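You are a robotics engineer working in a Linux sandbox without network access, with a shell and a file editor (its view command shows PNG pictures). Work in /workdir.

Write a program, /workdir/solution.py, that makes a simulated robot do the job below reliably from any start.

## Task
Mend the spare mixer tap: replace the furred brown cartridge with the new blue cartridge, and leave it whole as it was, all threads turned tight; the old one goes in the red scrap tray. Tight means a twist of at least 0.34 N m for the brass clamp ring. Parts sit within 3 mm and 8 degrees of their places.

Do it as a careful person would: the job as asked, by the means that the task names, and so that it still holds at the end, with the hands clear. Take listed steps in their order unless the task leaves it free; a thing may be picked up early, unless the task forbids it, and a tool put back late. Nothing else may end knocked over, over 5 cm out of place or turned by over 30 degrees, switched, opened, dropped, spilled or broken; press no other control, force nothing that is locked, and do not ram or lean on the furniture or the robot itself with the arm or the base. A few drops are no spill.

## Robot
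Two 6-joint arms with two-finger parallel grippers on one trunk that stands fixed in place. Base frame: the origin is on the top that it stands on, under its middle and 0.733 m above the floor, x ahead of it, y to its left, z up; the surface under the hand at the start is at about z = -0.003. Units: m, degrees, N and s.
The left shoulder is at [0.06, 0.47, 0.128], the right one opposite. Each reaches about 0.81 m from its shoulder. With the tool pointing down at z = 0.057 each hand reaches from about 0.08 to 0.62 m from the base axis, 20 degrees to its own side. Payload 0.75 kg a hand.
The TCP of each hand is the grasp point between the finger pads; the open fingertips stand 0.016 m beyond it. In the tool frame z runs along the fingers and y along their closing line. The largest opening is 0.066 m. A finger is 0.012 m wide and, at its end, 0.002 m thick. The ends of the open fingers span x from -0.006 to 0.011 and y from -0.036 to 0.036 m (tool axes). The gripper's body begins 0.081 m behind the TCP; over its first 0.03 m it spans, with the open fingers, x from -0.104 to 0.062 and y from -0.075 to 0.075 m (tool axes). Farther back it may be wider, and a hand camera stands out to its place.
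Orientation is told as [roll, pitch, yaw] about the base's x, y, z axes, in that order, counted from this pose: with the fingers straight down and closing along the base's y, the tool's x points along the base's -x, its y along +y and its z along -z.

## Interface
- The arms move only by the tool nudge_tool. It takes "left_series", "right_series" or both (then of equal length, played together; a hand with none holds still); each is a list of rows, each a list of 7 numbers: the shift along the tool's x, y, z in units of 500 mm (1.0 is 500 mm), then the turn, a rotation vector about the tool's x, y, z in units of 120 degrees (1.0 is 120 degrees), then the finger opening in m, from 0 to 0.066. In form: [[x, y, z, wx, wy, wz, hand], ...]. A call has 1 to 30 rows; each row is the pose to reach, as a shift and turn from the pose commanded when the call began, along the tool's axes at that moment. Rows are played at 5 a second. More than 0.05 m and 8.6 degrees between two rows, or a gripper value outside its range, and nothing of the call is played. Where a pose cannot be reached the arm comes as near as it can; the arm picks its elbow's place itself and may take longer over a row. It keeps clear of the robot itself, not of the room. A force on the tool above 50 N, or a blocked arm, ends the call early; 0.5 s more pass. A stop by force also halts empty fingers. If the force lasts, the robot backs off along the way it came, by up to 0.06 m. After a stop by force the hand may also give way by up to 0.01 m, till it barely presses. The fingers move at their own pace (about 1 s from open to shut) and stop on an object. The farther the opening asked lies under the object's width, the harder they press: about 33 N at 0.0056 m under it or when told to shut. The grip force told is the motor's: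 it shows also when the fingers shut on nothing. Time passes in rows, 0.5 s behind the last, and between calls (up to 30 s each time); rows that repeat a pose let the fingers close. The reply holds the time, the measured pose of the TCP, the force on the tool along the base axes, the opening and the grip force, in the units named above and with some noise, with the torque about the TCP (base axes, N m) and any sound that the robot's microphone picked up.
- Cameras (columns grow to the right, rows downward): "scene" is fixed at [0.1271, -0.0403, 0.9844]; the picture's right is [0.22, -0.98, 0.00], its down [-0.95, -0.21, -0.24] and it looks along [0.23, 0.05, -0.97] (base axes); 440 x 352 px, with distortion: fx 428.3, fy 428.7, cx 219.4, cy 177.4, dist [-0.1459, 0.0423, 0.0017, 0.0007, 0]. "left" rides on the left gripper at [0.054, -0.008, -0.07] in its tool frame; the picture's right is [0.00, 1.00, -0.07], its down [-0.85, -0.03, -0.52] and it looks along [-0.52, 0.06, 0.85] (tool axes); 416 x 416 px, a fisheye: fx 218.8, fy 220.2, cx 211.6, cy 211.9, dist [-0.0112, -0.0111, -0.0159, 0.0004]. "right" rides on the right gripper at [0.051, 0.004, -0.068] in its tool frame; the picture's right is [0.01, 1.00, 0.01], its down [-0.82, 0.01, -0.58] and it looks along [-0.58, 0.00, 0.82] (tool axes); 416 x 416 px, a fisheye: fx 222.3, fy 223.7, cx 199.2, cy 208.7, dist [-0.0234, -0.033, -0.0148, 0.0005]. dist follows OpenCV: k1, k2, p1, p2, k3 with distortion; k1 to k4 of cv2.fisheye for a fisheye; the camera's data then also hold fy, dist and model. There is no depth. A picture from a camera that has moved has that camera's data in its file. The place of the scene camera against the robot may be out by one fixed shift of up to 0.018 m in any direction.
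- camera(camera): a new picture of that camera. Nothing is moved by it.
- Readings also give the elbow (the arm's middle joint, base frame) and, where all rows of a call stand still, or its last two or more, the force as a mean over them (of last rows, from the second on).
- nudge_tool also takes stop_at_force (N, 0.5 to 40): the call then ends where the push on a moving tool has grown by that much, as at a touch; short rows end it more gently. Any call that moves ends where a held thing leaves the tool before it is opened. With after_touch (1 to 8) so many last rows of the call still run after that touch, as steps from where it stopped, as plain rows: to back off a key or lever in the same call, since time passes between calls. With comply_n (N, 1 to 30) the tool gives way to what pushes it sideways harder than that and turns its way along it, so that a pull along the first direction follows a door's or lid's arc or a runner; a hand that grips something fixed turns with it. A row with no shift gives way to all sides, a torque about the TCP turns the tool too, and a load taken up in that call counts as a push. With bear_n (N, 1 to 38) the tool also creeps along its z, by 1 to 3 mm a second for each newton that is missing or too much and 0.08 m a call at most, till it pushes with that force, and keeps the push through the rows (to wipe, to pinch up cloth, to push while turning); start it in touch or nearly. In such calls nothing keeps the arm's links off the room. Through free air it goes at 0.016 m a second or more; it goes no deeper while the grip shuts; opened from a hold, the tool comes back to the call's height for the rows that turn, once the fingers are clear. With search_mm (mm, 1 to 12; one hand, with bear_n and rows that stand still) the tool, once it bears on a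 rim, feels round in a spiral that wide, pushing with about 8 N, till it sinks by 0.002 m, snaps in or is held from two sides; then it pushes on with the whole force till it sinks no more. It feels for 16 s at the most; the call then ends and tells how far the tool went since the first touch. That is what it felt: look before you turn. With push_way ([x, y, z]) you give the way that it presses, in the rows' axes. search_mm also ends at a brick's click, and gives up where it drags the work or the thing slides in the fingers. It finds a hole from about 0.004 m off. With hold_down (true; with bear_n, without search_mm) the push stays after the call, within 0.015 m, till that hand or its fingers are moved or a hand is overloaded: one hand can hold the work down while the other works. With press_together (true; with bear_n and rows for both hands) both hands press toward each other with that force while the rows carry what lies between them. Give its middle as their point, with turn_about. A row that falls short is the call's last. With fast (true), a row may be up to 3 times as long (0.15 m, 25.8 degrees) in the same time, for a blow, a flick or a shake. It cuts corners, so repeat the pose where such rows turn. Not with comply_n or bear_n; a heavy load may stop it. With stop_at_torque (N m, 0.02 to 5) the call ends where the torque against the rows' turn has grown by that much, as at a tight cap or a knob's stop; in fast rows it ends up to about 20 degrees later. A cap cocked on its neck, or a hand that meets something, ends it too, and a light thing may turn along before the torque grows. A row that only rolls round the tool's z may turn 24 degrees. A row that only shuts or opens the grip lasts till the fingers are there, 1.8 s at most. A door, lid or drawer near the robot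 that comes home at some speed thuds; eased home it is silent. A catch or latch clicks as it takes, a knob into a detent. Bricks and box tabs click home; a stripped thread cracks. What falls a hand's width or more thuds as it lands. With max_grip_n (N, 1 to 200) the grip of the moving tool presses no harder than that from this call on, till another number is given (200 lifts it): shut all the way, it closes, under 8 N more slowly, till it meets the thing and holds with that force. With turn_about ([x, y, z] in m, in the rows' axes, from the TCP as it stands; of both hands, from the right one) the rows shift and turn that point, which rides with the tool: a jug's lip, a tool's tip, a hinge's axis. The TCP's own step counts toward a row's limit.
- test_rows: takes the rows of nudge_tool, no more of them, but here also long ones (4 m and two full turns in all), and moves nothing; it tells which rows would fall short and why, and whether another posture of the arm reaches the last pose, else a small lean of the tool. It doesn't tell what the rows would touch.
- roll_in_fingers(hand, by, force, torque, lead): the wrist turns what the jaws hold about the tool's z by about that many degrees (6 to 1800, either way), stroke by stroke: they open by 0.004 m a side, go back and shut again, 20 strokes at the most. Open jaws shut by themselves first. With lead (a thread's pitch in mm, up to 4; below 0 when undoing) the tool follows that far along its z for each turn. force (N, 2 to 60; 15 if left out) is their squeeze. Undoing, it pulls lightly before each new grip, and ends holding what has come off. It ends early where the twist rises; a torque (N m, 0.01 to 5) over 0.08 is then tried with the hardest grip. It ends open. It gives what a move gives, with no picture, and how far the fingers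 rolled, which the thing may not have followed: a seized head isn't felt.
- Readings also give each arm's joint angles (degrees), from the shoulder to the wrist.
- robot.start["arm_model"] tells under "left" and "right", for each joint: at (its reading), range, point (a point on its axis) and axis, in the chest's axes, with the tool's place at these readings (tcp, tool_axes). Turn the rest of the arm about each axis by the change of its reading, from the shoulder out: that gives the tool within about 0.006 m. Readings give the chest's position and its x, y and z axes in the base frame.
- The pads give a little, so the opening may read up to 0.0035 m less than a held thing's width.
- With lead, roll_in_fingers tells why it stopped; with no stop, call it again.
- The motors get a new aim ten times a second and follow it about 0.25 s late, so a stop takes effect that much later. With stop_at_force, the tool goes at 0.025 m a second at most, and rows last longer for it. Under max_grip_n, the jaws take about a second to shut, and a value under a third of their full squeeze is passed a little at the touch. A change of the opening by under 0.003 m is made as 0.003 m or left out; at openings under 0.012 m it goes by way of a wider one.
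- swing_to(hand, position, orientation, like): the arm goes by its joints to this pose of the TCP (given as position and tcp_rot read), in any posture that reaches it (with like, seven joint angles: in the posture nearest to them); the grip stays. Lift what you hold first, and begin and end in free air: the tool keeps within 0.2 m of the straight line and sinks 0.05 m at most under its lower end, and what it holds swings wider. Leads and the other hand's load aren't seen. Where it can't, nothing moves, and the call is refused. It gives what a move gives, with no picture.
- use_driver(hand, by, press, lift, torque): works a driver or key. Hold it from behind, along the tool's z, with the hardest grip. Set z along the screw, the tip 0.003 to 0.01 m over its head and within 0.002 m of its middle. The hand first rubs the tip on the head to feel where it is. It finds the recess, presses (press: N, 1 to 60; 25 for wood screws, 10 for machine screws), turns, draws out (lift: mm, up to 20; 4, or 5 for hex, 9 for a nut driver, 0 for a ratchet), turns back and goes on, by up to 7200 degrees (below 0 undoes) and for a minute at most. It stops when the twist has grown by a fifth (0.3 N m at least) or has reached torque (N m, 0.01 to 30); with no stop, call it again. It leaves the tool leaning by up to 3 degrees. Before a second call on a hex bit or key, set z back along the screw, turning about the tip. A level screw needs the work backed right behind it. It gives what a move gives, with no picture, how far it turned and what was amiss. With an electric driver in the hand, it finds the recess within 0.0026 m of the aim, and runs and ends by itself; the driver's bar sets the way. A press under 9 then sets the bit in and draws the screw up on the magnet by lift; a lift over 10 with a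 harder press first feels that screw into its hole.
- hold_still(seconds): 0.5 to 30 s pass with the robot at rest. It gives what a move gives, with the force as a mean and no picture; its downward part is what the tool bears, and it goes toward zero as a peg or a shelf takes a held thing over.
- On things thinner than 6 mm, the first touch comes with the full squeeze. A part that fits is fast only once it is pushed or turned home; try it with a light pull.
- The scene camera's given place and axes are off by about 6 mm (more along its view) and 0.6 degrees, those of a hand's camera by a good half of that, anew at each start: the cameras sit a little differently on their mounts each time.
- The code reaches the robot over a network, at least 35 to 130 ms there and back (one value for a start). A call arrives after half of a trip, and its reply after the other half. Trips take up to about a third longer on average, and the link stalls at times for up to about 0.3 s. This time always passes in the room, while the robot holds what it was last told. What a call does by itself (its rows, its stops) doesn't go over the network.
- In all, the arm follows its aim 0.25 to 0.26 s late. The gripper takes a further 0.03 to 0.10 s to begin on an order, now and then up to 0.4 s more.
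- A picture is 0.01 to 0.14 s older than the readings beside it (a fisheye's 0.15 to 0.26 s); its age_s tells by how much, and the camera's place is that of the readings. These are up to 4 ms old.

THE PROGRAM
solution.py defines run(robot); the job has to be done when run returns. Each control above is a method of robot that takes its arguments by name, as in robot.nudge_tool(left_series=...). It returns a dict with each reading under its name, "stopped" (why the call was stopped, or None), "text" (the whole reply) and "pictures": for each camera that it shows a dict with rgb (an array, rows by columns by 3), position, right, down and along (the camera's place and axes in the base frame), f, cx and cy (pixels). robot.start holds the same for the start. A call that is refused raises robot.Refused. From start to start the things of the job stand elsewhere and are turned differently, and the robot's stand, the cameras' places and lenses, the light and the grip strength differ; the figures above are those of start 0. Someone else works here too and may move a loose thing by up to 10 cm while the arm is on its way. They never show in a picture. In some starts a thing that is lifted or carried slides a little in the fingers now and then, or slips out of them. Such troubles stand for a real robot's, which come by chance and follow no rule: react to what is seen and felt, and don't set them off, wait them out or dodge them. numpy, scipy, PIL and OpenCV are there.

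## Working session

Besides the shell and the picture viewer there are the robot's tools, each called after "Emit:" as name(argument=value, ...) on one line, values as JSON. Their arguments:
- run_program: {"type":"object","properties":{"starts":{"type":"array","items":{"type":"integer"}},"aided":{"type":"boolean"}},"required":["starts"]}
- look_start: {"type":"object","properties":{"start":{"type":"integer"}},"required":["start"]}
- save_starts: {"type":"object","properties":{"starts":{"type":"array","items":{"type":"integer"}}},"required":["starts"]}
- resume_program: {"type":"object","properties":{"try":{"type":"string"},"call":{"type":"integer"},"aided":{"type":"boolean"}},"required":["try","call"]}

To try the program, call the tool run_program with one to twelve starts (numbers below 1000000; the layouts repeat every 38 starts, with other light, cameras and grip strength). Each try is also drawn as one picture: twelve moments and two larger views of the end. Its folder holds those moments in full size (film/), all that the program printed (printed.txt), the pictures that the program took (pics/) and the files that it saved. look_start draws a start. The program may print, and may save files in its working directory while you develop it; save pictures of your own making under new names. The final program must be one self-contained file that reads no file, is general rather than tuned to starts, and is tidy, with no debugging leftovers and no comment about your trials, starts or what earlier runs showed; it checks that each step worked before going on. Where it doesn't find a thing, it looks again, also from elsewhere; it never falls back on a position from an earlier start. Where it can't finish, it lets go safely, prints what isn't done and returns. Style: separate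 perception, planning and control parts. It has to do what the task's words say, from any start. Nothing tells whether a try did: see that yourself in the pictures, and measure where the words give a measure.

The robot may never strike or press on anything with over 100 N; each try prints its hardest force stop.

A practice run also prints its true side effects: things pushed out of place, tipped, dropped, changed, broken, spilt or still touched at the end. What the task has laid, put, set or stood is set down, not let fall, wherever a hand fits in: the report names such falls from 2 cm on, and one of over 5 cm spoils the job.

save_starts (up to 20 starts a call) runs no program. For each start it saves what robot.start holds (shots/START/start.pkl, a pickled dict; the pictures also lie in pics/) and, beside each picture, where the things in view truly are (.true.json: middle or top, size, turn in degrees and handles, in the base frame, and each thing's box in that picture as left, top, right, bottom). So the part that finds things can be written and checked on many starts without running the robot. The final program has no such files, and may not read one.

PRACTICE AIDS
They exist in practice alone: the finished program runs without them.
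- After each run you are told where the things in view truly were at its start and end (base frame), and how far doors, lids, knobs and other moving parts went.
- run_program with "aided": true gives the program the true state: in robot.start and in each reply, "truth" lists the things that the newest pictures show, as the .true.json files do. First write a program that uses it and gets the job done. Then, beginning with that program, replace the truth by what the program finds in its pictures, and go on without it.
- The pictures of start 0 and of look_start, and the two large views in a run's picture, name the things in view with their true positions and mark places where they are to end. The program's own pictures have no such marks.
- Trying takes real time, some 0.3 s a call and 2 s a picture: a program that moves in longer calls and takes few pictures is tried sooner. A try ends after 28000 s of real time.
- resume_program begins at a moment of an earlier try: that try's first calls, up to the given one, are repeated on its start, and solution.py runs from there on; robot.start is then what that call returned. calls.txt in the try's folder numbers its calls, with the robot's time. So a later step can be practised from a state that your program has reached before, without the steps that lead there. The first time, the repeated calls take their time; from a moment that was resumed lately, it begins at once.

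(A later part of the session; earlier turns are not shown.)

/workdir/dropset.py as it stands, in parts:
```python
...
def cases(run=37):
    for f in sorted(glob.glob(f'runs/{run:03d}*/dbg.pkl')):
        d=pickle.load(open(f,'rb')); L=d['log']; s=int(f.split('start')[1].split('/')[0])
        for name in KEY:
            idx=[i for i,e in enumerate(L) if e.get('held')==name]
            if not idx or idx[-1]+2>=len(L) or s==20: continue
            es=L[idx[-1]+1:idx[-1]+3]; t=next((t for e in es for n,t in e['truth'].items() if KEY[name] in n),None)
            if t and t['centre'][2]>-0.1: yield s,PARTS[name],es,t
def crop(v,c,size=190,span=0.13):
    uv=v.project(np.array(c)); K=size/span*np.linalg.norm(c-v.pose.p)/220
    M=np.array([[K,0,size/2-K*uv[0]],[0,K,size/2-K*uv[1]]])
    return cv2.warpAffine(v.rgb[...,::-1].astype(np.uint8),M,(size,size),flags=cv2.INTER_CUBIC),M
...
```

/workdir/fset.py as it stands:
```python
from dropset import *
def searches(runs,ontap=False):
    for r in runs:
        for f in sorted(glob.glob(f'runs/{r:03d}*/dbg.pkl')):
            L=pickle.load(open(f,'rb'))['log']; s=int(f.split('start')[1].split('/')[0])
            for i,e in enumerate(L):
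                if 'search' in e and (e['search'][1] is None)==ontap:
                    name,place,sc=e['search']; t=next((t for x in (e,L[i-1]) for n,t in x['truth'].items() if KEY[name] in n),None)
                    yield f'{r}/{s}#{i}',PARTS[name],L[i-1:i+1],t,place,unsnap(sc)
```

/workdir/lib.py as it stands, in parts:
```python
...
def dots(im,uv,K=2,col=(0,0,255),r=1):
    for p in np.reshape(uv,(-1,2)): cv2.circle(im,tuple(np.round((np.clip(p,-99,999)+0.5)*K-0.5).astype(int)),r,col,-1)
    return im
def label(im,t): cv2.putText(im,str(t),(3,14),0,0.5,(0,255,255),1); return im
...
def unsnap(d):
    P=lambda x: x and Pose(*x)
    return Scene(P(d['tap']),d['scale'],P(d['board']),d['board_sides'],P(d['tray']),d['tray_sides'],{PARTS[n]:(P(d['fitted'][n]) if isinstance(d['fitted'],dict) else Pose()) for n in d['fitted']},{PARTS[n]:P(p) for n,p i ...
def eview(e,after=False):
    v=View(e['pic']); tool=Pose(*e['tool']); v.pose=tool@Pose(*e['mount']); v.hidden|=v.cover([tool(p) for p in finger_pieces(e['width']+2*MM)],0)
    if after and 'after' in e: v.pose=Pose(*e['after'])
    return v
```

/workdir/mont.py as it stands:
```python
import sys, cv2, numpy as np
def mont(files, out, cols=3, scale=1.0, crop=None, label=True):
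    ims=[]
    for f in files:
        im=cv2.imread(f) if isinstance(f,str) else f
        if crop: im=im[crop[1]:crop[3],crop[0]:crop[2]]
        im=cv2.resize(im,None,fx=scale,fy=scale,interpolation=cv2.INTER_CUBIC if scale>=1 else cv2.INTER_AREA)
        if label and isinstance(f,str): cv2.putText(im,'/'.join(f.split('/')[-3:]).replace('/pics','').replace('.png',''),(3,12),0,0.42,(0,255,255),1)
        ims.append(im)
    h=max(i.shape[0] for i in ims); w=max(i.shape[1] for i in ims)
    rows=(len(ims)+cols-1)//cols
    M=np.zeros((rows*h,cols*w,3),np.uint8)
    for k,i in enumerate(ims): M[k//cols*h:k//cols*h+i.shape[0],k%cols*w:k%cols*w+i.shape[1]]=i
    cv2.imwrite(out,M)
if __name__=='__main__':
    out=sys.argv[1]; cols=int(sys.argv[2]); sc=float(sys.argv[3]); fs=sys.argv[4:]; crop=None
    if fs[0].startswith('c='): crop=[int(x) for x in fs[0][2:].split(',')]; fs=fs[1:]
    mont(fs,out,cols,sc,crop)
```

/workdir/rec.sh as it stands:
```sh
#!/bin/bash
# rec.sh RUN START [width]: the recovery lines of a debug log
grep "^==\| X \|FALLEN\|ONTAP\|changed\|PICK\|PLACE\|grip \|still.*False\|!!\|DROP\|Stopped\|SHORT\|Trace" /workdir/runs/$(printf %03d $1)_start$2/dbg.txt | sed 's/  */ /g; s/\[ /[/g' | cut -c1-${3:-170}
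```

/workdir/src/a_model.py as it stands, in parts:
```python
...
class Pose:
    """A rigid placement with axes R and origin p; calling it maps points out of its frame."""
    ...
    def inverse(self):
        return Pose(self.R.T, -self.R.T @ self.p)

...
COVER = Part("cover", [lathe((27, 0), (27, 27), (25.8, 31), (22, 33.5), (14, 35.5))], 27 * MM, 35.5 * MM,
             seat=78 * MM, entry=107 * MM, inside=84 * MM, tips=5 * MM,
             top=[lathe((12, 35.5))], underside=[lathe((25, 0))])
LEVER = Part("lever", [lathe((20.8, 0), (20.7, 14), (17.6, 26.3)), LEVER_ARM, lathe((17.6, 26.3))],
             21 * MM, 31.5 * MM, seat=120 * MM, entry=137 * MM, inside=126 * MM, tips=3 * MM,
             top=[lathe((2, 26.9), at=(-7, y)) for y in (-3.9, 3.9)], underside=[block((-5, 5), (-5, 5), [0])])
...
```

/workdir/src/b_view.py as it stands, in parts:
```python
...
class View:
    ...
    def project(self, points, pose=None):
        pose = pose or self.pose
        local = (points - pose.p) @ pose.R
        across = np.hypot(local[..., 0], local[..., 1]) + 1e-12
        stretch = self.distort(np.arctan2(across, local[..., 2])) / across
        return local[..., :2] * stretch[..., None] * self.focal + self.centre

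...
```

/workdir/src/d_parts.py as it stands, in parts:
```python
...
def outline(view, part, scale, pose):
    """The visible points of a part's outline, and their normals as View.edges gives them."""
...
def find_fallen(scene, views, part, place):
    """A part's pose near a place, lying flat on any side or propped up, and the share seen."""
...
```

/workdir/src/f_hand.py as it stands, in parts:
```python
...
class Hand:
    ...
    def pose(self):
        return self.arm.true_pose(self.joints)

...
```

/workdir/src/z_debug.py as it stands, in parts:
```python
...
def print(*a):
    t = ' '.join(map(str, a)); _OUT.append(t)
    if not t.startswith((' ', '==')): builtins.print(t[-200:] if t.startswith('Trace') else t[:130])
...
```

```bash
cd /workdir && for s in 14 16 18 19; do echo "--- $s"; ./rec.sh 39 $s | tail -n +5 | head -30; done
```

```text
--- 14
 X lever TRUE [-0. -2.9 162.1] y-0 t5 -> TRUE centre [-33.2 -0.8 135.8] y-0 t19
 ONTAP #17 lever -> [1.3 0.1 127.1] y-1.3 t18.3 0.46 TRUE centre [-33.2 -0.8 135.8] y-0 t19
 grip lever True w43.7 ratio 1.016 [1.1 0. 18.8] TRUE centre [-33.2 -0.8 135.8] y-0 t19
 PLACE [-82.8 -146.8 0. ] y-4.1 t0.0 [47.4 16.7 113.9 6.6 66.8 47.8] 1.6s
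== take off the cover (call 185, t 272.4, cpu 17)
 !! call 217 t=305.6 pop 
 grip cover True w54.1 ratio 0.979 [1.7 0. 21.9] TRUE [0.1 0.4 78.1] y-0 t0
 X cover TRUE [-2. -3.4 163.1] y1 t10 -> TRUE [0.1 -0.6 84. ] y27 t8
 ONTAP #31 cover -> [-0.1 1.5 86.4] y-0.2 t8.6 0.45 TRUE [0.1 -0.6 84. ] y27 t8
 grip cover True w54.1 ratio 0.979 [1.6 0. 19.6] TRUE [0.1 -0.6 84. ] y27 t8
 PLACE [-116.3 132.4 0. ] y27.7 t0.0 [78.5 47. 57.1 -8.2 77.7 52.9] 2.5s
--- 16
 X lever TRUE [18.6 37.7 170.1] y0 t3 -> TRUE centre [65.4 238.5 13. ] y173 t176
 ONTAP #16 lever -> None 0.20 TRUE centre [65.4 238.5 13. ] y173 t176
 FALLEN #26 lever [92.5 236.2 0. ] y3.5 t0.0 -> [97.1 235.6 27.5] y173.8 t175.2 0.48 TRUE centre [65.4 238.5 13. ] y173 t176
 PICK left lever spin -105 slant 135 [14.7 26.6 105.5 62.5 50.6 -108.9]
 grip lever True w37.4 ratio 0.961 [-2. -0. 3.1] TRUE centre [65.4 238.5 13. ] y173 t176
 PLACE [-112.7 146.5 20.8] y-176.6 t90.0 [39.2 33.2 94.7 32.6 89.6 29.3] 3.0s
 still lever False [-118.4 164.1 7.9] y79.5 t81.3 TRUE centre [-131.3 134.2 17.3] y1 t90 0.30 0.30
 FALLEN #35 lever [-118.8 161.5 7.9] y3.3 t0.0 -> None 0.26 TRUE centre [-131.3 134.2 17.3] y1 t90
 ONTAP #37 lever -> None 0.20 TRUE centre [-131.3 134.2 17.3] y1 t90
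 FALLEN #47 lever [-82.7 -50.5 0. ] y4.0 t0.0 -> None 0.23 TRUE centre [-131.3 134.2 17.3] y1 t90
 FALLEN #49 lever [-74.2 131.4 0. ] y3.0 t0.0 -> None 0.27 TRUE centre [-131.3 134.2 17.3] y1 t90
 FALLEN #51 lever [35.7 -278.1 0. ] y3.5 t0.0 -> None 0.25 TRUE centre [-131.3 134.2 17.3] y1 t90
 FALLEN #53 lever [-12. -279.2 0. ] y3.5 t0.0 -> None 0.25 TRUE centre [-131.3 134.2 17.3] y1 t90
 FALLEN #55 lever [-125.1 373.7 0. ] y3.5 t0.0 -> [-129.2 354.3 20.4] y21.3 t88.8 0.31 
 FALLEN #57 lever [-138.3 60.8 0. ] y3.4 t0.0 -> None 0.20 TRUE centre [-131.3 134.2 17.3] y1 t90
 FALLEN #59 lever [-31.2 499.2 0. ] y3.5 t0.0 -> [-14.1 540. 20.9] y26.4 t91.4 0.40 
 FALLEN #61 lever [-33. -349.4 0. ] y3.5 t0.0 -> None 0.17 TRUE centre [-131.3 134.2 17.3] y1 t90
 PICK left lever spin 90 slant 72 [-15.6 -3.3 140.1 27.8 29.1 -49.4]
 MOVE SHORT c331 [362.9 512.2 62.7] [-8.6 -0.8 -16.9] [0.9 2.6 -1.4] q [-19.5 -17.2 146.3 49.4 24.6 -71.7] lead [0.2 1.7 1.3 -0.7 -0.8 -1.5] time: 827.9 left_position: [0
 PICK left lever spin 90 slant 72 [-24.6 -3.2 148.2 75.5 24.4 -104.3]
 still lever False [-16. 554.9 21.9] y23.3 t102.0 0.24 0.24
 PICK left lever spin 75 slant 72 [-13.9 -5.4 143.2 21. 19.6 -39.1]
 still lever False [-18.1 557.6 29.9] y21.4 t99.1 0.20 0.21
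 PICK left lever spin 75 slant 72 [-20. -6.2 142.7 35.1 26.9 -62.3]
 MOVE SHORT c387 [357.2 529.5 70.9] [-5.7 -0.7 -11.1] [0.6 1.8 -1.1] q [-22.8 -18.8 147. 46.8 25.3 -75.1] lead [0.2 1.3 0.9 -0.4 -0.5 -1.4] time: 935.6 left_position: [0.
 still lever False [-26. 560.1 29.7] y31.4 t102.0 0.23 0.24
 PICK left lever spin 75 slant 72 [-23.4 -5.1 142.5 46.5 26.7 -75.8]
 still lever False [-25.7 573.5 36.2] y59.8 t104.1 0.22 0.26
 PICK left lever spin 75 slant 72 [-22.9 -6.5 144.1 48.8 23.7 -77.5]
 still lever False [-26.7 573.6 39.4] y49.6 t104.8 0.24 0.29
--- 18
 !! call 100 t=177.9 thud 
 X lever TRUE [11.5 -22.8 166.6] y0 t2 -> TRUE centre [-78.3 -139.6 13. ] y149 t176
 ONTAP #17 lever -> None 0.24 TRUE centre [-78.3 -139.6 13. ] y149 t176
 FALLEN #27 lever [-37.3 -166.8 0. ] y28.6 t0.0 -> [-52. -157.3 26.5] y147.9 t177.2 0.54 TRUE centre [-78.3 -139.6 13. ] y149 t176
 PICK right lever spin 105 slant 135 [94.7 8.3 136.3 -65.6 48.2 136.3]
 grip lever True w41.0 ratio 0.974 [-3.4 0. 3. ] TRUE centre [-78.7 -140.9 13. ] y150 t176
 PLACE [-47.9 -147.5 20.8] y-31.5 t90.0 [82.8 32.4 94.6 -23. 92. -24.4] 1.2s
 PICK right lever spin -105 slant 72 [60.5 2.9 134.7 27.1 30.6 102.9]
 PICK right lever spin 75 slant 72 [58.7 7.5 128.5 28.8 40.7 -78.6]
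 grip lever True w40.9 ratio 0.971 [-5.7 0. 12.5] TRUE centre [-53.9 -189.9 17. ] y182 t95
 PLACE [-80.9 -158.8 8.8] y47.5 t25.0 [79.6 40.2 82.4 -7.3 104.9 -6.4] 1.2s
 still lever False [-87.7 -164.2 -1.4] y36.7 t0.1 TRUE [-86.2 -162.9 0. ] y80 t0 0.13 0.13
 FALLEN #46 lever [-88.2 -164. -1.4] y28.7 t0.0 -> [-87.8 -164.3 0.9] y78.5 t1.7 0.41 TRUE [-86.2 -162.9 0. ] y80 t0
 ONTAP #48 lever -> None 0.24 TRUE [-86.2 -162.9 0. ] y80 t0
 FALLEN #58 lever [-30.6 -77.4 0. ] y28.4 t0.0 -> [-51.4 -64.1 20.8] y4.3 t95.6 0.35 TRUE [-86.2 -162.9 0. ] y80 t0
 FALLEN #60 lever [-97.2 -33.8 0. ] y28.5 t0.0 -> None 0.24 TRUE [-86.2 -162.9 0. ] y80 t0
 FALLEN #62 lever [-40.4 -36.3 0. ] y28.2 t0.0 -> None 0.29 TRUE [-86.2 -162.9 0. ] y80 t0
 FALLEN #64 lever [-102.9 -236.4 0. ] y28.4 t0.0 -> None 0.24 TRUE [-86.2 -162.9 0. ] y80 t0
 FALLEN #66 lever [38.2 -20.8 0. ] y28.5 t0.0 -> None 0.29 TRUE [-86.2 -162.9 0. ] y80 t0
 FALLEN #68 lever [117. -208.2 0. ] y28.8 t0.0 -> None 0.18 TRUE [-86.2 -162.9 0. ] y80 t0
 FALLEN #70 lever [68.8 -222.7 0. ] y28.3 t0.0 -> None 0.20 TRUE [-86.2 -162.9 0. ] y80 t0
 FALLEN #72 lever [36.2 -341.9 0. ] y28.0 t0.0 -> None 0.26 TRUE [-86.2 -162.9 0. ] y80 t0
 PICK right lever spin -0 slant 0 [75.9 9.9 119.4 1.2 52.3 28.1]
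 still lever False [-89.3 -163.5 -0.8] y78.3 t0.1 TRUE [-18.6 -190.1 0. ] y95 t0 0.02 0.04
 still lever False [-89. -164. -0.8] y78.4 t0.1 TRUE [-18.6 -190.1 0. ] y95 t0 0.01 0.01
 FALLEN #77 lever [-88.6 -164.4 -0.8] y28.9 t0.0 -> None 0.26 TRUE [-18.6 -190.1 0. ] y95 t0
 ONTAP #79 lever -> None 0.24 TRUE [-18.6 -190.1 0. ] y95 t0
 FALLEN #89 lever [-20.4 -182.9 0. ] y28.5 t0.0 -> [-21.9 -192.5 0.9] y92.7 t4.8 0.41 TRUE [-18.6 -190.1 0. ] y95 t0
 FALLEN #91 lever [-31.1 -75.7 0. ] y28.5 t0.0 -> [5.6 -64. 23.9] y173.1 t95.7 0.33 TRUE [-18.6 -190.1 0. ] y95 t0
 FALLEN #93 lever [-41.5 -39.1 0. ] y28.3 t0.0 -> None 0.30 TRUE [-18.6 -190.1 0. ] y95 t0
--- 19
 !! call 103 t=184.0 thud 
 X lever TRUE [-11.1 -107.5 167.3] y-1 t2 -> TRUE centre [45.5 -209.3 28.1] y195 t90
 ONTAP #16 lever -> None 0.12 TRUE centre [45.5 -209.3 28.1] y195 t90
 FALLEN #26 lever [-26.4 -55.4 0. ] y16.1 t0.0 -> None 0.25 TRUE centre [45.5 -209.3 28.1] y195 t90
 FALLEN #28 lever [53.5 -195.5 0. ] y16.2 t0.0 -> None 0.30 TRUE centre [45.5 -209.3 28.1] y195 t90
 FALLEN #30 lever [67.4 -267.7 0. ] y16.1 t0.0 -> None 0.20 TRUE centre [45.5 -209.3 28.1] y195 t90
 FALLEN #32 lever [-64.6 -55.5 0. ] y16.1 t0.0 -> None 0.28 TRUE centre [45.5 -209.3 28.1] y195 t90
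 FALLEN #34 lever [46.8 -79.1 0. ] y16.3 t0.0 -> None 0.23 TRUE centre [45.5 -209.3 28.1] y195 t90
 FALLEN #36 lever [126.3 -292.2 0. ] y16.1 t0.0 -> None 0.23 TRUE centre [45.5 -209.3 28.1] y195 t90
 FALLEN #38 lever [-253.3 236.5 0. ] y15.9 t0.0 -> [-282.9 212.7 24.1] y-76.5 t100.1 0.31 TRUE centre [45.5 -209.3 28.1] y195 t90
 FALLEN #40 lever [-225.4 356.9 0. ] y15.9 t0.0 -> [-217.4 399.3 18.5] y22.4 t90.1 0.37 
 PICK left lever spin 90 slant 72 [13.8 -22.2 157.5 -6.7 24.9 19.9]
 !! call 213 t=564.4 stopped in row 29 (left hand): the force on the tool passed its limit at 50 N (the readings are from after the stop); the commanded pose is now the m
Stopped because the left arm was stopped. Not done: take off the lever, take off the cover, undo the clamp ring, lay the clamp ring aside, put the old cartridge in the tr
```

```bash
cd /workdir && ./rec.sh 39 18 | awk '/take off the cover/{on=1} on' | head -24; cat > t17.py <<'E'
from fset import *
ims=[]
for s,ks in ((16,(29,30,31,32,33,34,35)),(18,(30,31,32,33,34,35,36,37,38,39,40,41,42,43)),(19,(27,28))):
    L=dbg(39,s)['log']
    for k in ks:
        e=L[k]; t=next((t for n,t in e['truth'].items() if 'lever' in n),None)
        if not t: continue
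        v=eview(e,True); sc=unsnap(L[k+1]['scene'])
        if e['held']: pose=v.pose@Pose(*e['mount']).inverse@Pose(*e['in_hand_after'])
        else: pose=sc.loose.get(LEVER)
        im,M=crop(v,t['centre'],220,0.15)
        if pose: dots(im,v.project(outline(v,LEVER,sc.scale,pose)[0][::2])@M[:,:2].T+M[:,2],1,(255,0,255),0)
        ims.append(label(im,f'{s}#{k} {"held" if e["held"] else ""}'))
mont(ims,'v/f1.png',6)
E
python t17.py
```

```text
== take off the cover (call 608, t 1367.8, cpu 207)
 grip cover True w52.9 ratio 0.977 [2.3 -0. 21.3] TRUE [0.6 -0. 77.8] y0 t0
 !! call 646 t=1405.0 pop 
 !! call 674 t=1429.0 thud 
 X cover TRUE [-61.2 -79.9 162.6] y0 t1 -> TRUE centre [-176.9 -122.3 18. ] y230 t90
 ONTAP #116 cover -> [0.3 -0.6 69.4] y-0.0 t2.7 0.42 TRUE centre [-176.9 -122.3 18. ] y230 t90
 grip cover True w54.0 ratio 0.998 [1.8 -0. 19.6] TRUE centre [-176.9 -122.3 18. ] y230 t90
 grip cover True w54.0 ratio 0.998 [1.8 -0. 20.9] TRUE centre [-179.5 -123.8 18. ] y230 t90
 grip cover True w54.0 ratio 0.998 [1.5 -0. 21.9] TRUE centre [-182. -127.5 18. ] y229 t90
 grip cover True w54.0 ratio 0.998 [1.8 -0. 20.2] TRUE centre [-181.9 -129.7 18. ] y229 t90
 grip cover True w53.8 ratio 0.994 [2.3 -0. 20.7] TRUE centre [-184.5 -131.1 18. ] y229 t90
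 grip cover True w54.0 ratio 0.998 [1.5 -0. 21.3] TRUE centre [-186.7 -130.7 18. ] y228 t90
 grip cover True w53.8 ratio 0.994 [1.9 -0. 21.9] TRUE centre [-188.4 -133.8 18. ] y228 t90
DROP cover at [0.8 4. 77.5] y0.1 t2.0 
 ONTAP #127 cover -> [-1.5 -2.2 72.2] y0.0 t3.7 0.37 TRUE centre [-193. -133.3 17. ] y227 t90
 FALLEN #137 cover [-62.6 -27.5 0. ] y26.6 t0.0 -> None 0.26 TRUE centre [-193. -133.3 17. ] y227 t90
 FALLEN #139 cover [-62.7 -77. 0. ] y26.7 t0.0 -> [-44.2 -90.1 23.5] y174.9 t84.2 0.31 TRUE centre [-193. -133.3 17. ] y227 t90
 FALLEN #141 cover [-26.5 -49.6 0. ] y26.5 t0.0 -> None 0.30 TRUE centre [-193. -133.3 17. ] y227 t90
 FALLEN #143 cover [79.4 -151.7 0. ] y26.9 t0.0 -> None 0.21 TRUE centre [-193. -133.3 17. ] y227 t90
 FALLEN #145 cover [33.9 -74.3 0. ] y26.9 t0.0 -> None 0.28 TRUE centre [-193. -133.3 17. ] y227 t90
 FALLEN #147 cover [-97. -47.1 0. ] y26.9 t0.0 -> None 0.26 TRUE centre [-193. -133.3 17. ] y227 t90
 FALLEN #149 cover [-38.1 51.1 0. ] y26.4 t0.0 -> None 0.21 TRUE centre [-193. -133.3 17. ] y227 t90
 FALLEN #151 cover [32.8 -229.3 0. ] y26.4 t0.0 -> None 0.19 TRUE centre [-193. -133.3 17. ] y227 t90
 grip cover False w46.1 ratio 0.852 [1.9 -0. 21.9] TRUE centre [-193. -133.3 17. ] y227 t90
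```

View /workdir/v/f1.png

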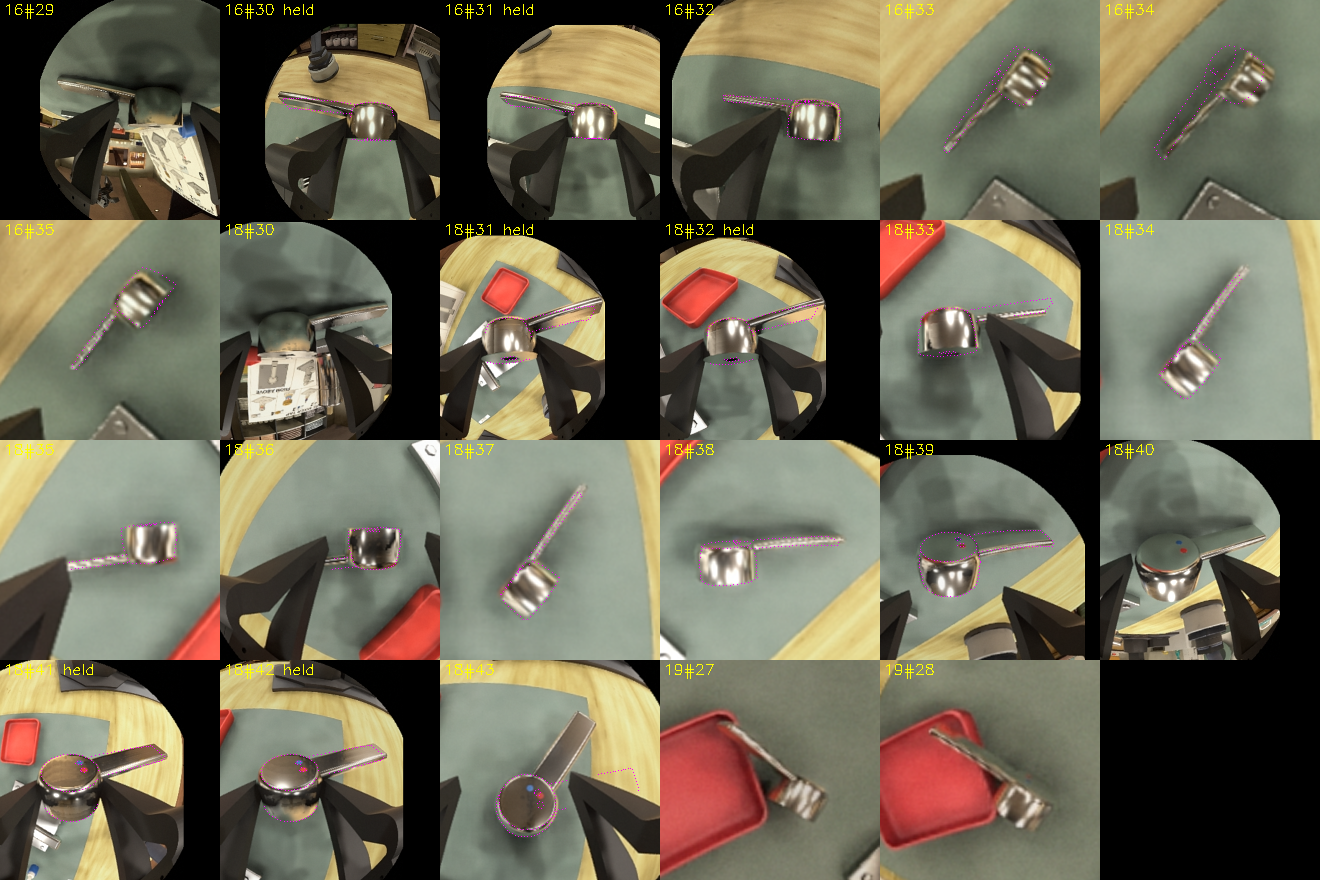

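```bash
cd /workdir && cat > t18.py <<'E'
from fset import *
from multiprocessing import Pool
import lib
C=[c for k,c in enumerate(searches((38,39))) if not(c[0].startswith('39/18') and c[1] is COVER and k%3) and not (c[0].startswith('38') and c[1] is LEVER and k%3)]
for s,part,es,t in cases():
    c=np.array(t['centre'])
    if not any(eview(e,True).hidden[tuple(np.clip(eview(e,True).project(c),0,415).astype(int)[::-1])] for e in es) and not (part is LEVER and s in (16,19)):
        C.append((f'37/{s}',part,es,t,c+[0.015,-0.01,0],unsnap(es[-1]['scene_after'])))
def f(i):
    n,part,es,t,place,sc=C[i]; vs=[eview(e,True) for e in es]
    return [(p.R,p.p,s) for p,s in find_fallen(sc,vs,part,place)]
if __name__=='__main__':
    lib.best_fit=list; print(len(C))
    with Pool(2) as p: pickle.dump(p.map(f,range(len(C)),1),open('v/fits.pkl','wb'))
E
export OMP_NUM_THREADS=1 OPENBLAS_NUM_THREADS=1; time python t18.py
```

```text
101
real	6m2.074s
user	11m50.507s
sys	0m0.897s
```

```bash
cd /workdir && ls && wc -l src/*.py && cat mk.sh && cat src/a_model.py
```

```text
dev
drops.py
dropset.py
ed.py
fset.py
lib.py
lv.py
mk.sh
mont.py
pics
plot.py
rec.sh
rs.py
runs
sec.sh
shots
shp.py
solution.py
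src
src_v1
src_v2
src_v3
start0
t1.py
t10.py
t11.py
t12.py
t13.py
t14.py
t15.py
t16.py
t17.py
t18.py
t2.py
t3.py
t4.py
t5.py
t6.py
t7.py
t8.py
t9.py
tl.py
v
  271 src/a_model.py
  147 src/b_view.py
  255 src/c_scene.py
  210 src/d_parts.py
  181 src/e_plan.py
  202 src/f_hand.py
  518 src/g_job.py
  166 src/z_debug.py
 1950 total
#!/bin/bash
# mk.sh [d [stop-step]] : build solution.py, with the debugging wrapper if asked
cd /workdir; cat src/[a-y]_*.py > solution.py
if [ "$1" = d ]; then cat src/z_debug.py >> solution.py; [ -n "$2" ] && echo "_STOP = '$2'" >> solution.py; fi
python -c "import solution"
"""Replace the cartridge of a mixer tap with a two-armed robot.

The lever, the cover and the clamp ring come off and wait on the work board, the old cartridge
goes into the scrap tray, the new one is keyed into the bore, and the tap is put together again.

The arms' own readings are coarse, so each hand camera is placed against the edges of the board
and of the tap's base plate, and a held part is measured in the fingers before it is fitted.

Sections: geometry, models, perception, planning, control, job.
Lengths are in metres and angles in degrees, but for joint angles and rotation vectors (radians).
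"""
import copy
import itertools
import re
from dataclasses import dataclass, field, replace
from functools import cached_property

import cv2
import numpy as np
from scipy import ndimage
from scipy.optimize import least_squares
from scipy.spatial import cKDTree
from scipy.spatial.transform import Rotation

MM = 0.001
UP = np.array([0.0, 0.0, 1.0])
DOWNWARD = np.diag([-1.0, 1.0, -1.0])


class Failure(Exception):
    """A step could not be done."""


class Dropped(Failure):
    """A part has left the fingers."""


# ======================================================================================
# Geometry
# ======================================================================================

def turn(axes, degrees):
    return Rotation.from_euler(axes, degrees, degrees=True).as_matrix()


def rotvec(matrix):
    return Rotation.from_matrix(matrix).as_rotvec()


def unit(vectors):
    return vectors / (np.linalg.norm(vectors, axis=-1, keepdims=True) + 1e-12)


def wrap(degrees, period=360):
    return (degrees + period / 2) % period - period / 2


def flat_length(vectors):
    return np.linalg.norm(np.asarray(vectors)[..., :2], axis=-1)


def flat_grid(xs, ys, z=0.0):
    x, y = np.meshgrid(xs, ys, indexing="ij")
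    return np.stack([x, y, np.full_like(x, z)], -1)


def by_merit(options):
    """The things in a list of (merit, thing) pairs, the best first."""
    return [thing for _, thing in sorted(options, key=lambda option: -option[0])]


class Pose:
    """A rigid placement with axes R and origin p; calling it maps points out of its frame."""

    def __init__(self, R=np.eye(3), p=(0, 0, 0)):
        self.R = np.array(R, float)
        self.p = np.array(p, float)

    def __call__(self, points):
        return np.asarray(points, float) @ self.R.T + self.p

    def __matmul__(self, other):
        return Pose(self.R @ other.R, self(other.p))

    def moved(self, shift=(0, 0, 0), rotation=(0, 0, 0)):
        return Pose(Rotation.from_rotvec(rotation).as_matrix() @ self.R, self.p + shift)

    def raised(self, height):
        return self.moved(height * UP)

    def gap(self, other):
        """The shift and the rotation that lead to another pose."""
        return np.r_[other.p - self.p, rotvec(other.R @ self.R.T)]

    @property
    def inverse(self):
        return Pose(self.R.T, -self.R.T @ self.p)

    @property
    def yaw(self):
        return np.degrees(np.arctan2(-self.R[0, 1], self.R[1, 1]))

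    @property
    def tilt(self):
        return np.degrees(np.arccos(np.clip(self.R[2, 2], -1, 1)))


def upright(position, yaw):
    return Pose(turn("z", yaw), position)


class Arm:
    """An arm's kinematics, with the joint offsets and the shift that pictures have shown."""
    JOINTS = [0, 1, 3, 4, 5, 6]
    SHOULDER, ELBOW, WRIST, ROLL = 1, 2, 4, 5

    def __init__(self, start, side):
        model = start["arm_model"][side]
        chest = Pose(np.array(start["chest axes"]).T, start["chest position"])
        self.home = np.radians(model["at"])[self.JOINTS]
        self.limits = np.radians(model["range"])[self.JOINTS].T
        self.points = chest(model["point"])[self.JOINTS]
        self.axes = unit(np.array(model["axis"])[self.JOINTS] @ chest.R.T)
        self.tool = Pose(Rotation.from_matrix(chest.R @ np.array(model["tool_axes"]).T).as_matrix(),
                         chest(model["tcp"]))
        self.errors = np.zeros(9)

    def chain(self, joints):
        """The tool's pose as the robot reads it, and its Jacobian."""
        link, axes, points = Pose(), [], []
        rotations = Rotation.from_rotvec(self.axes * (joints - self.home)[:, None]).as_matrix()
        for rotation, axis, point in zip(rotations, self.axes, self.points):
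            axes.append(link.R @ axis)
            points.append(link(point))
            link = link @ Pose(rotation, point - rotation @ point)
        tool = link @ self.tool
        return tool, np.hstack([np.cross(axes, tool.p - points), axes]).T

    def solve(self, pose, joints):
        """The joints at which the robot reads this pose, or None."""
        for _ in range(40):
            tool, jacobian = self.chain(joints)
            gap = tool.gap(pose)
            if np.abs(gap).max() < 1e-6:
                return joints if np.all(joints == np.clip(joints, *self.limits)) else None
            step = np.linalg.solve(jacobian.T @ jacobian + 1e-6 * np.eye(6), jacobian.T @ gap)
            joints = wrap(joints + step * min(1, 0.3 / np.abs(step).max()), 2 * np.pi)
        return None

    def true_pose(self, joints):
        return self.chain(joints + self.errors[:6])[0].moved(self.errors[6:])

    def joints_for(self, pose, near=np.radians([40, 20, 70, 0, 80, 0])):
        """The joints at which the tool truly has this pose, or None."""
        joints = self.solve(pose.moved(-self.errors[6:]), near)
        return None if joints is None else joints - self.errors[:6]

    def brought_to(self, joints, position):
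        """Joints near these, and within their limits, that put the tool at a position with the least turning."""
        goal, weights = Pose(self.true_pose(joints).R, position), np.repeat([50, 1], 3)
        low, high = self.limits + np.radians([[4], [-4]])
        return least_squares(lambda x: np.r_[weights * self.true_pose(x).gap(goal), 0.15 * (x - joints)],
                             np.clip(joints, low, high), bounds=(low, high), xtol=1e-4).x

    def hinged(self, joints, goal, point):
        """Joints with the same elbow bend that bring a point of the tool to its place at the goal.

        The tool takes the goal's axes too, but for a tilt about the shoulder's axis.
        """
        for _ in range(5):
            tool, jacobian = self.chain(joints + self.errors[:6])
            jacobian[:3] += np.cross(jacobian[3:].T, tool.R @ point).T
            jacobian[:, self.ELBOW] = np.r_[0, 0, 0, jacobian[3:, self.SHOULDER]]
            step = np.linalg.solve(jacobian, np.r_[goal(point) - tool(point) - self.errors[6:], tool.gap(goal)[3:]])
            step[self.ELBOW] = 0
            joints = joints + step
        return joints

    def learn(self, joints, pose):
        """Make the least change of the errors that explains a pose seen at these joints."""
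        doubt = np.r_[np.radians([0.3, 0.4, 0.6, 0.6, 0.6, 0.6]), [2 * MM] * 3]
        slopes = np.hstack([self.chain(joints + self.errors[:6])[1], np.eye(6, 3)])
        for _ in range(2):
            self.errors = self.errors + doubt * (np.linalg.pinv(slopes * doubt) @ self.true_pose(joints).gap(pose))

    def bearing(self, point):
        """Level distance and direction of a point from the shoulder."""
        x, y, _ = point - self.points[self.SHOULDER]
        return np.hypot(x, y), np.degrees(np.arctan2(y, x))


# ======================================================================================
# Models: convex pieces at nominal size, listed from the bottom up
# ======================================================================================

def lathe(*profile, at=(0, 0)):
    """A solid of revolution from (radius, height) pairs in mm."""
    a = np.linspace(0, 2 * np.pi, 48, endpoint=False)
    return MM * np.vstack([np.stack([at[0] + r * np.cos(a), at[1] + r * np.sin(a), 0 * a + z], 1)
                           for r, z in profile])


def block(xs, ys, zs):
    """All combinations of the given coordinates in mm."""
    return MM * np.array(list(itertools.product(xs, ys, zs)), float)


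@dataclass(eq=False)
class Part:
    """A part of the tap. Its origin is the middle of its underside."""
    name: str
    pieces: list
    radius: float
    height: float
    seat: float        # height of the underside above the board, fitted
    entry: float       # the same where the last tight fit begins
    inside: float      # the same below which it has surely gone in
    tips: float        # fingertips above the underside in a grasp
    top: list          # flat features that show from above
    underside: list    # the same from below


STEM = [lathe((10.4, 33), (10.4, 46)), block((-4.4, 4.4), (-4.4, 4.4), (46, 66.7))]
LEVER_ARM = np.vstack([block([-15], (-8.3, 8.3), (23, 26.7)), block([-83.1], (-8.8, 8.8), (26, 30.2))])

OLD = Part("old cartridge", [lathe((14.9, 0), (14.9, 33))] + STEM, 15 * MM, 67 * MM,
           seat=70 * MM, entry=90 * MM, inside=85.5 * MM, tips=24 * MM,
           top=[block((-4.4, 4.4), (-4.4, 4.4), [66.7])], underside=[])
NEW = replace(OLD, name="new cartridge", tips=20 * MM)
SUNK = replace(OLD, name="cartridge in the bore", pieces=[lathe((14.9, 33))] + STEM, tips=25 * MM)
COLLAR = replace(SUNK, name="cartridge's collar", radius=10.4 * MM, tips=36 * MM)
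RING = Part("clamp ring", [lathe((23.2, 0), (23.2, 21)), lathe((22.3, 22.8))], 23.5 * MM, 23 * MM,
            seat=84 * MM, entry=102 * MM, inside=92 * MM, tips=3 * MM,
            top=[lathe((11, 22.8))], underside=[lathe((19.5, 0))])
COVER = Part("cover", [lathe((27, 0), (27, 27), (25.8, 31), (22, 33.5), (14, 35.5))], 27 * MM, 35.5 * MM,
             seat=78 * MM, entry=107 * MM, inside=84 * MM, tips=5 * MM,
             top=[lathe((12, 35.5))], underside=[lathe((25, 0))])
LEVER = Part("lever", [lathe((20.8, 0), (20.7, 14), (17.6, 26.3)), LEVER_ARM, lathe((17.6, 26.3))],
             21 * MM, 31.5 * MM, seat=120 * MM, entry=137 * MM, inside=126 * MM, tips=3 * MM,
             top=[lathe((2, 26.9), at=(-7, y)) for y in (-3.9, 3.9)], underside=[block((-5, 5), (-5, 5), [0])])

PLATE_SIDES = MM * np.array([54.9, 80, 94.2, 80])     # from the tap's axis along +x, +y, -x, -y
PLATE_TOP = 9.6 * MM
PLATE = block(np.linspace(-95, 55, 5), np.linspace(-80, 80, 5), (0, 10))
TAP_BODY = [lathe((31, 10), (27, 14), (27, 78), (20, 90)), block((-116, -60, 0), (-15, 15), (30, 57))]
SIDE_NORMALS = np.array([[1.0, 0, 0], [0, 1, 0], [-1, 0, 0], [0, -1, 0]])

TRUNK_ROOM = 0.14
TRAY_FLOOR = 4 * MM
TRAY_RIM = 22 * MM
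RING_TRAVEL = 5 * MM
KEY_HEIGHT = 4 * MM      # a bar in the bore that fits a slot along y in the cartridge's underside

FINGERTIPS = block((0, 10), [0], [16])
PAD_MIDDLE = np.array([2, 0, 8]) * MM
LOWEST_PADS = 9 * MM     # above a part's underside
GRIPPER_BODY = [block((-30, 30), (-75, 75), (-81, -111)), block((40, 66), (-20, 20), (-62, -111)),
                block((-104, 0), (-25, 25), (-81, -130))]
FULL_OPENING = 66 * MM
# A finger's silhouette lines in the tool frame, y outward from its pad: start, end, inward, samples.
FINGER_LINES = [((10.3, 2.7, 14.2), (16.36, 15.8, -16), (-1, 0, -0.3), 24),
                ((8.0, 0.02, 16.1), (2.2, -0.09, 15.85), (0, 0, -1), 8),
                ((-0.37, 0.11, 14.2), (-11.32, 3.2, -16), (1, 0, 0), 24)]
# A finger's cross-sections: z, half width, thickness.
FINGER_SECTIONS = [(18, 11, 3), (-10, 16, 14), (-35, 20, 26), (-50, 26, 40), (-80, 30, 50)]


def finger_pieces(opening):
    half = opening / 2 / MM
    return [np.vstack([block((-x, 0, x), (side * half, side * (half + y)), [z]) for z, x, y in pair])
            for side in (-1, 1) for pair in zip(FINGER_SECTIONS, FINGER_SECTIONS[1:])]
```

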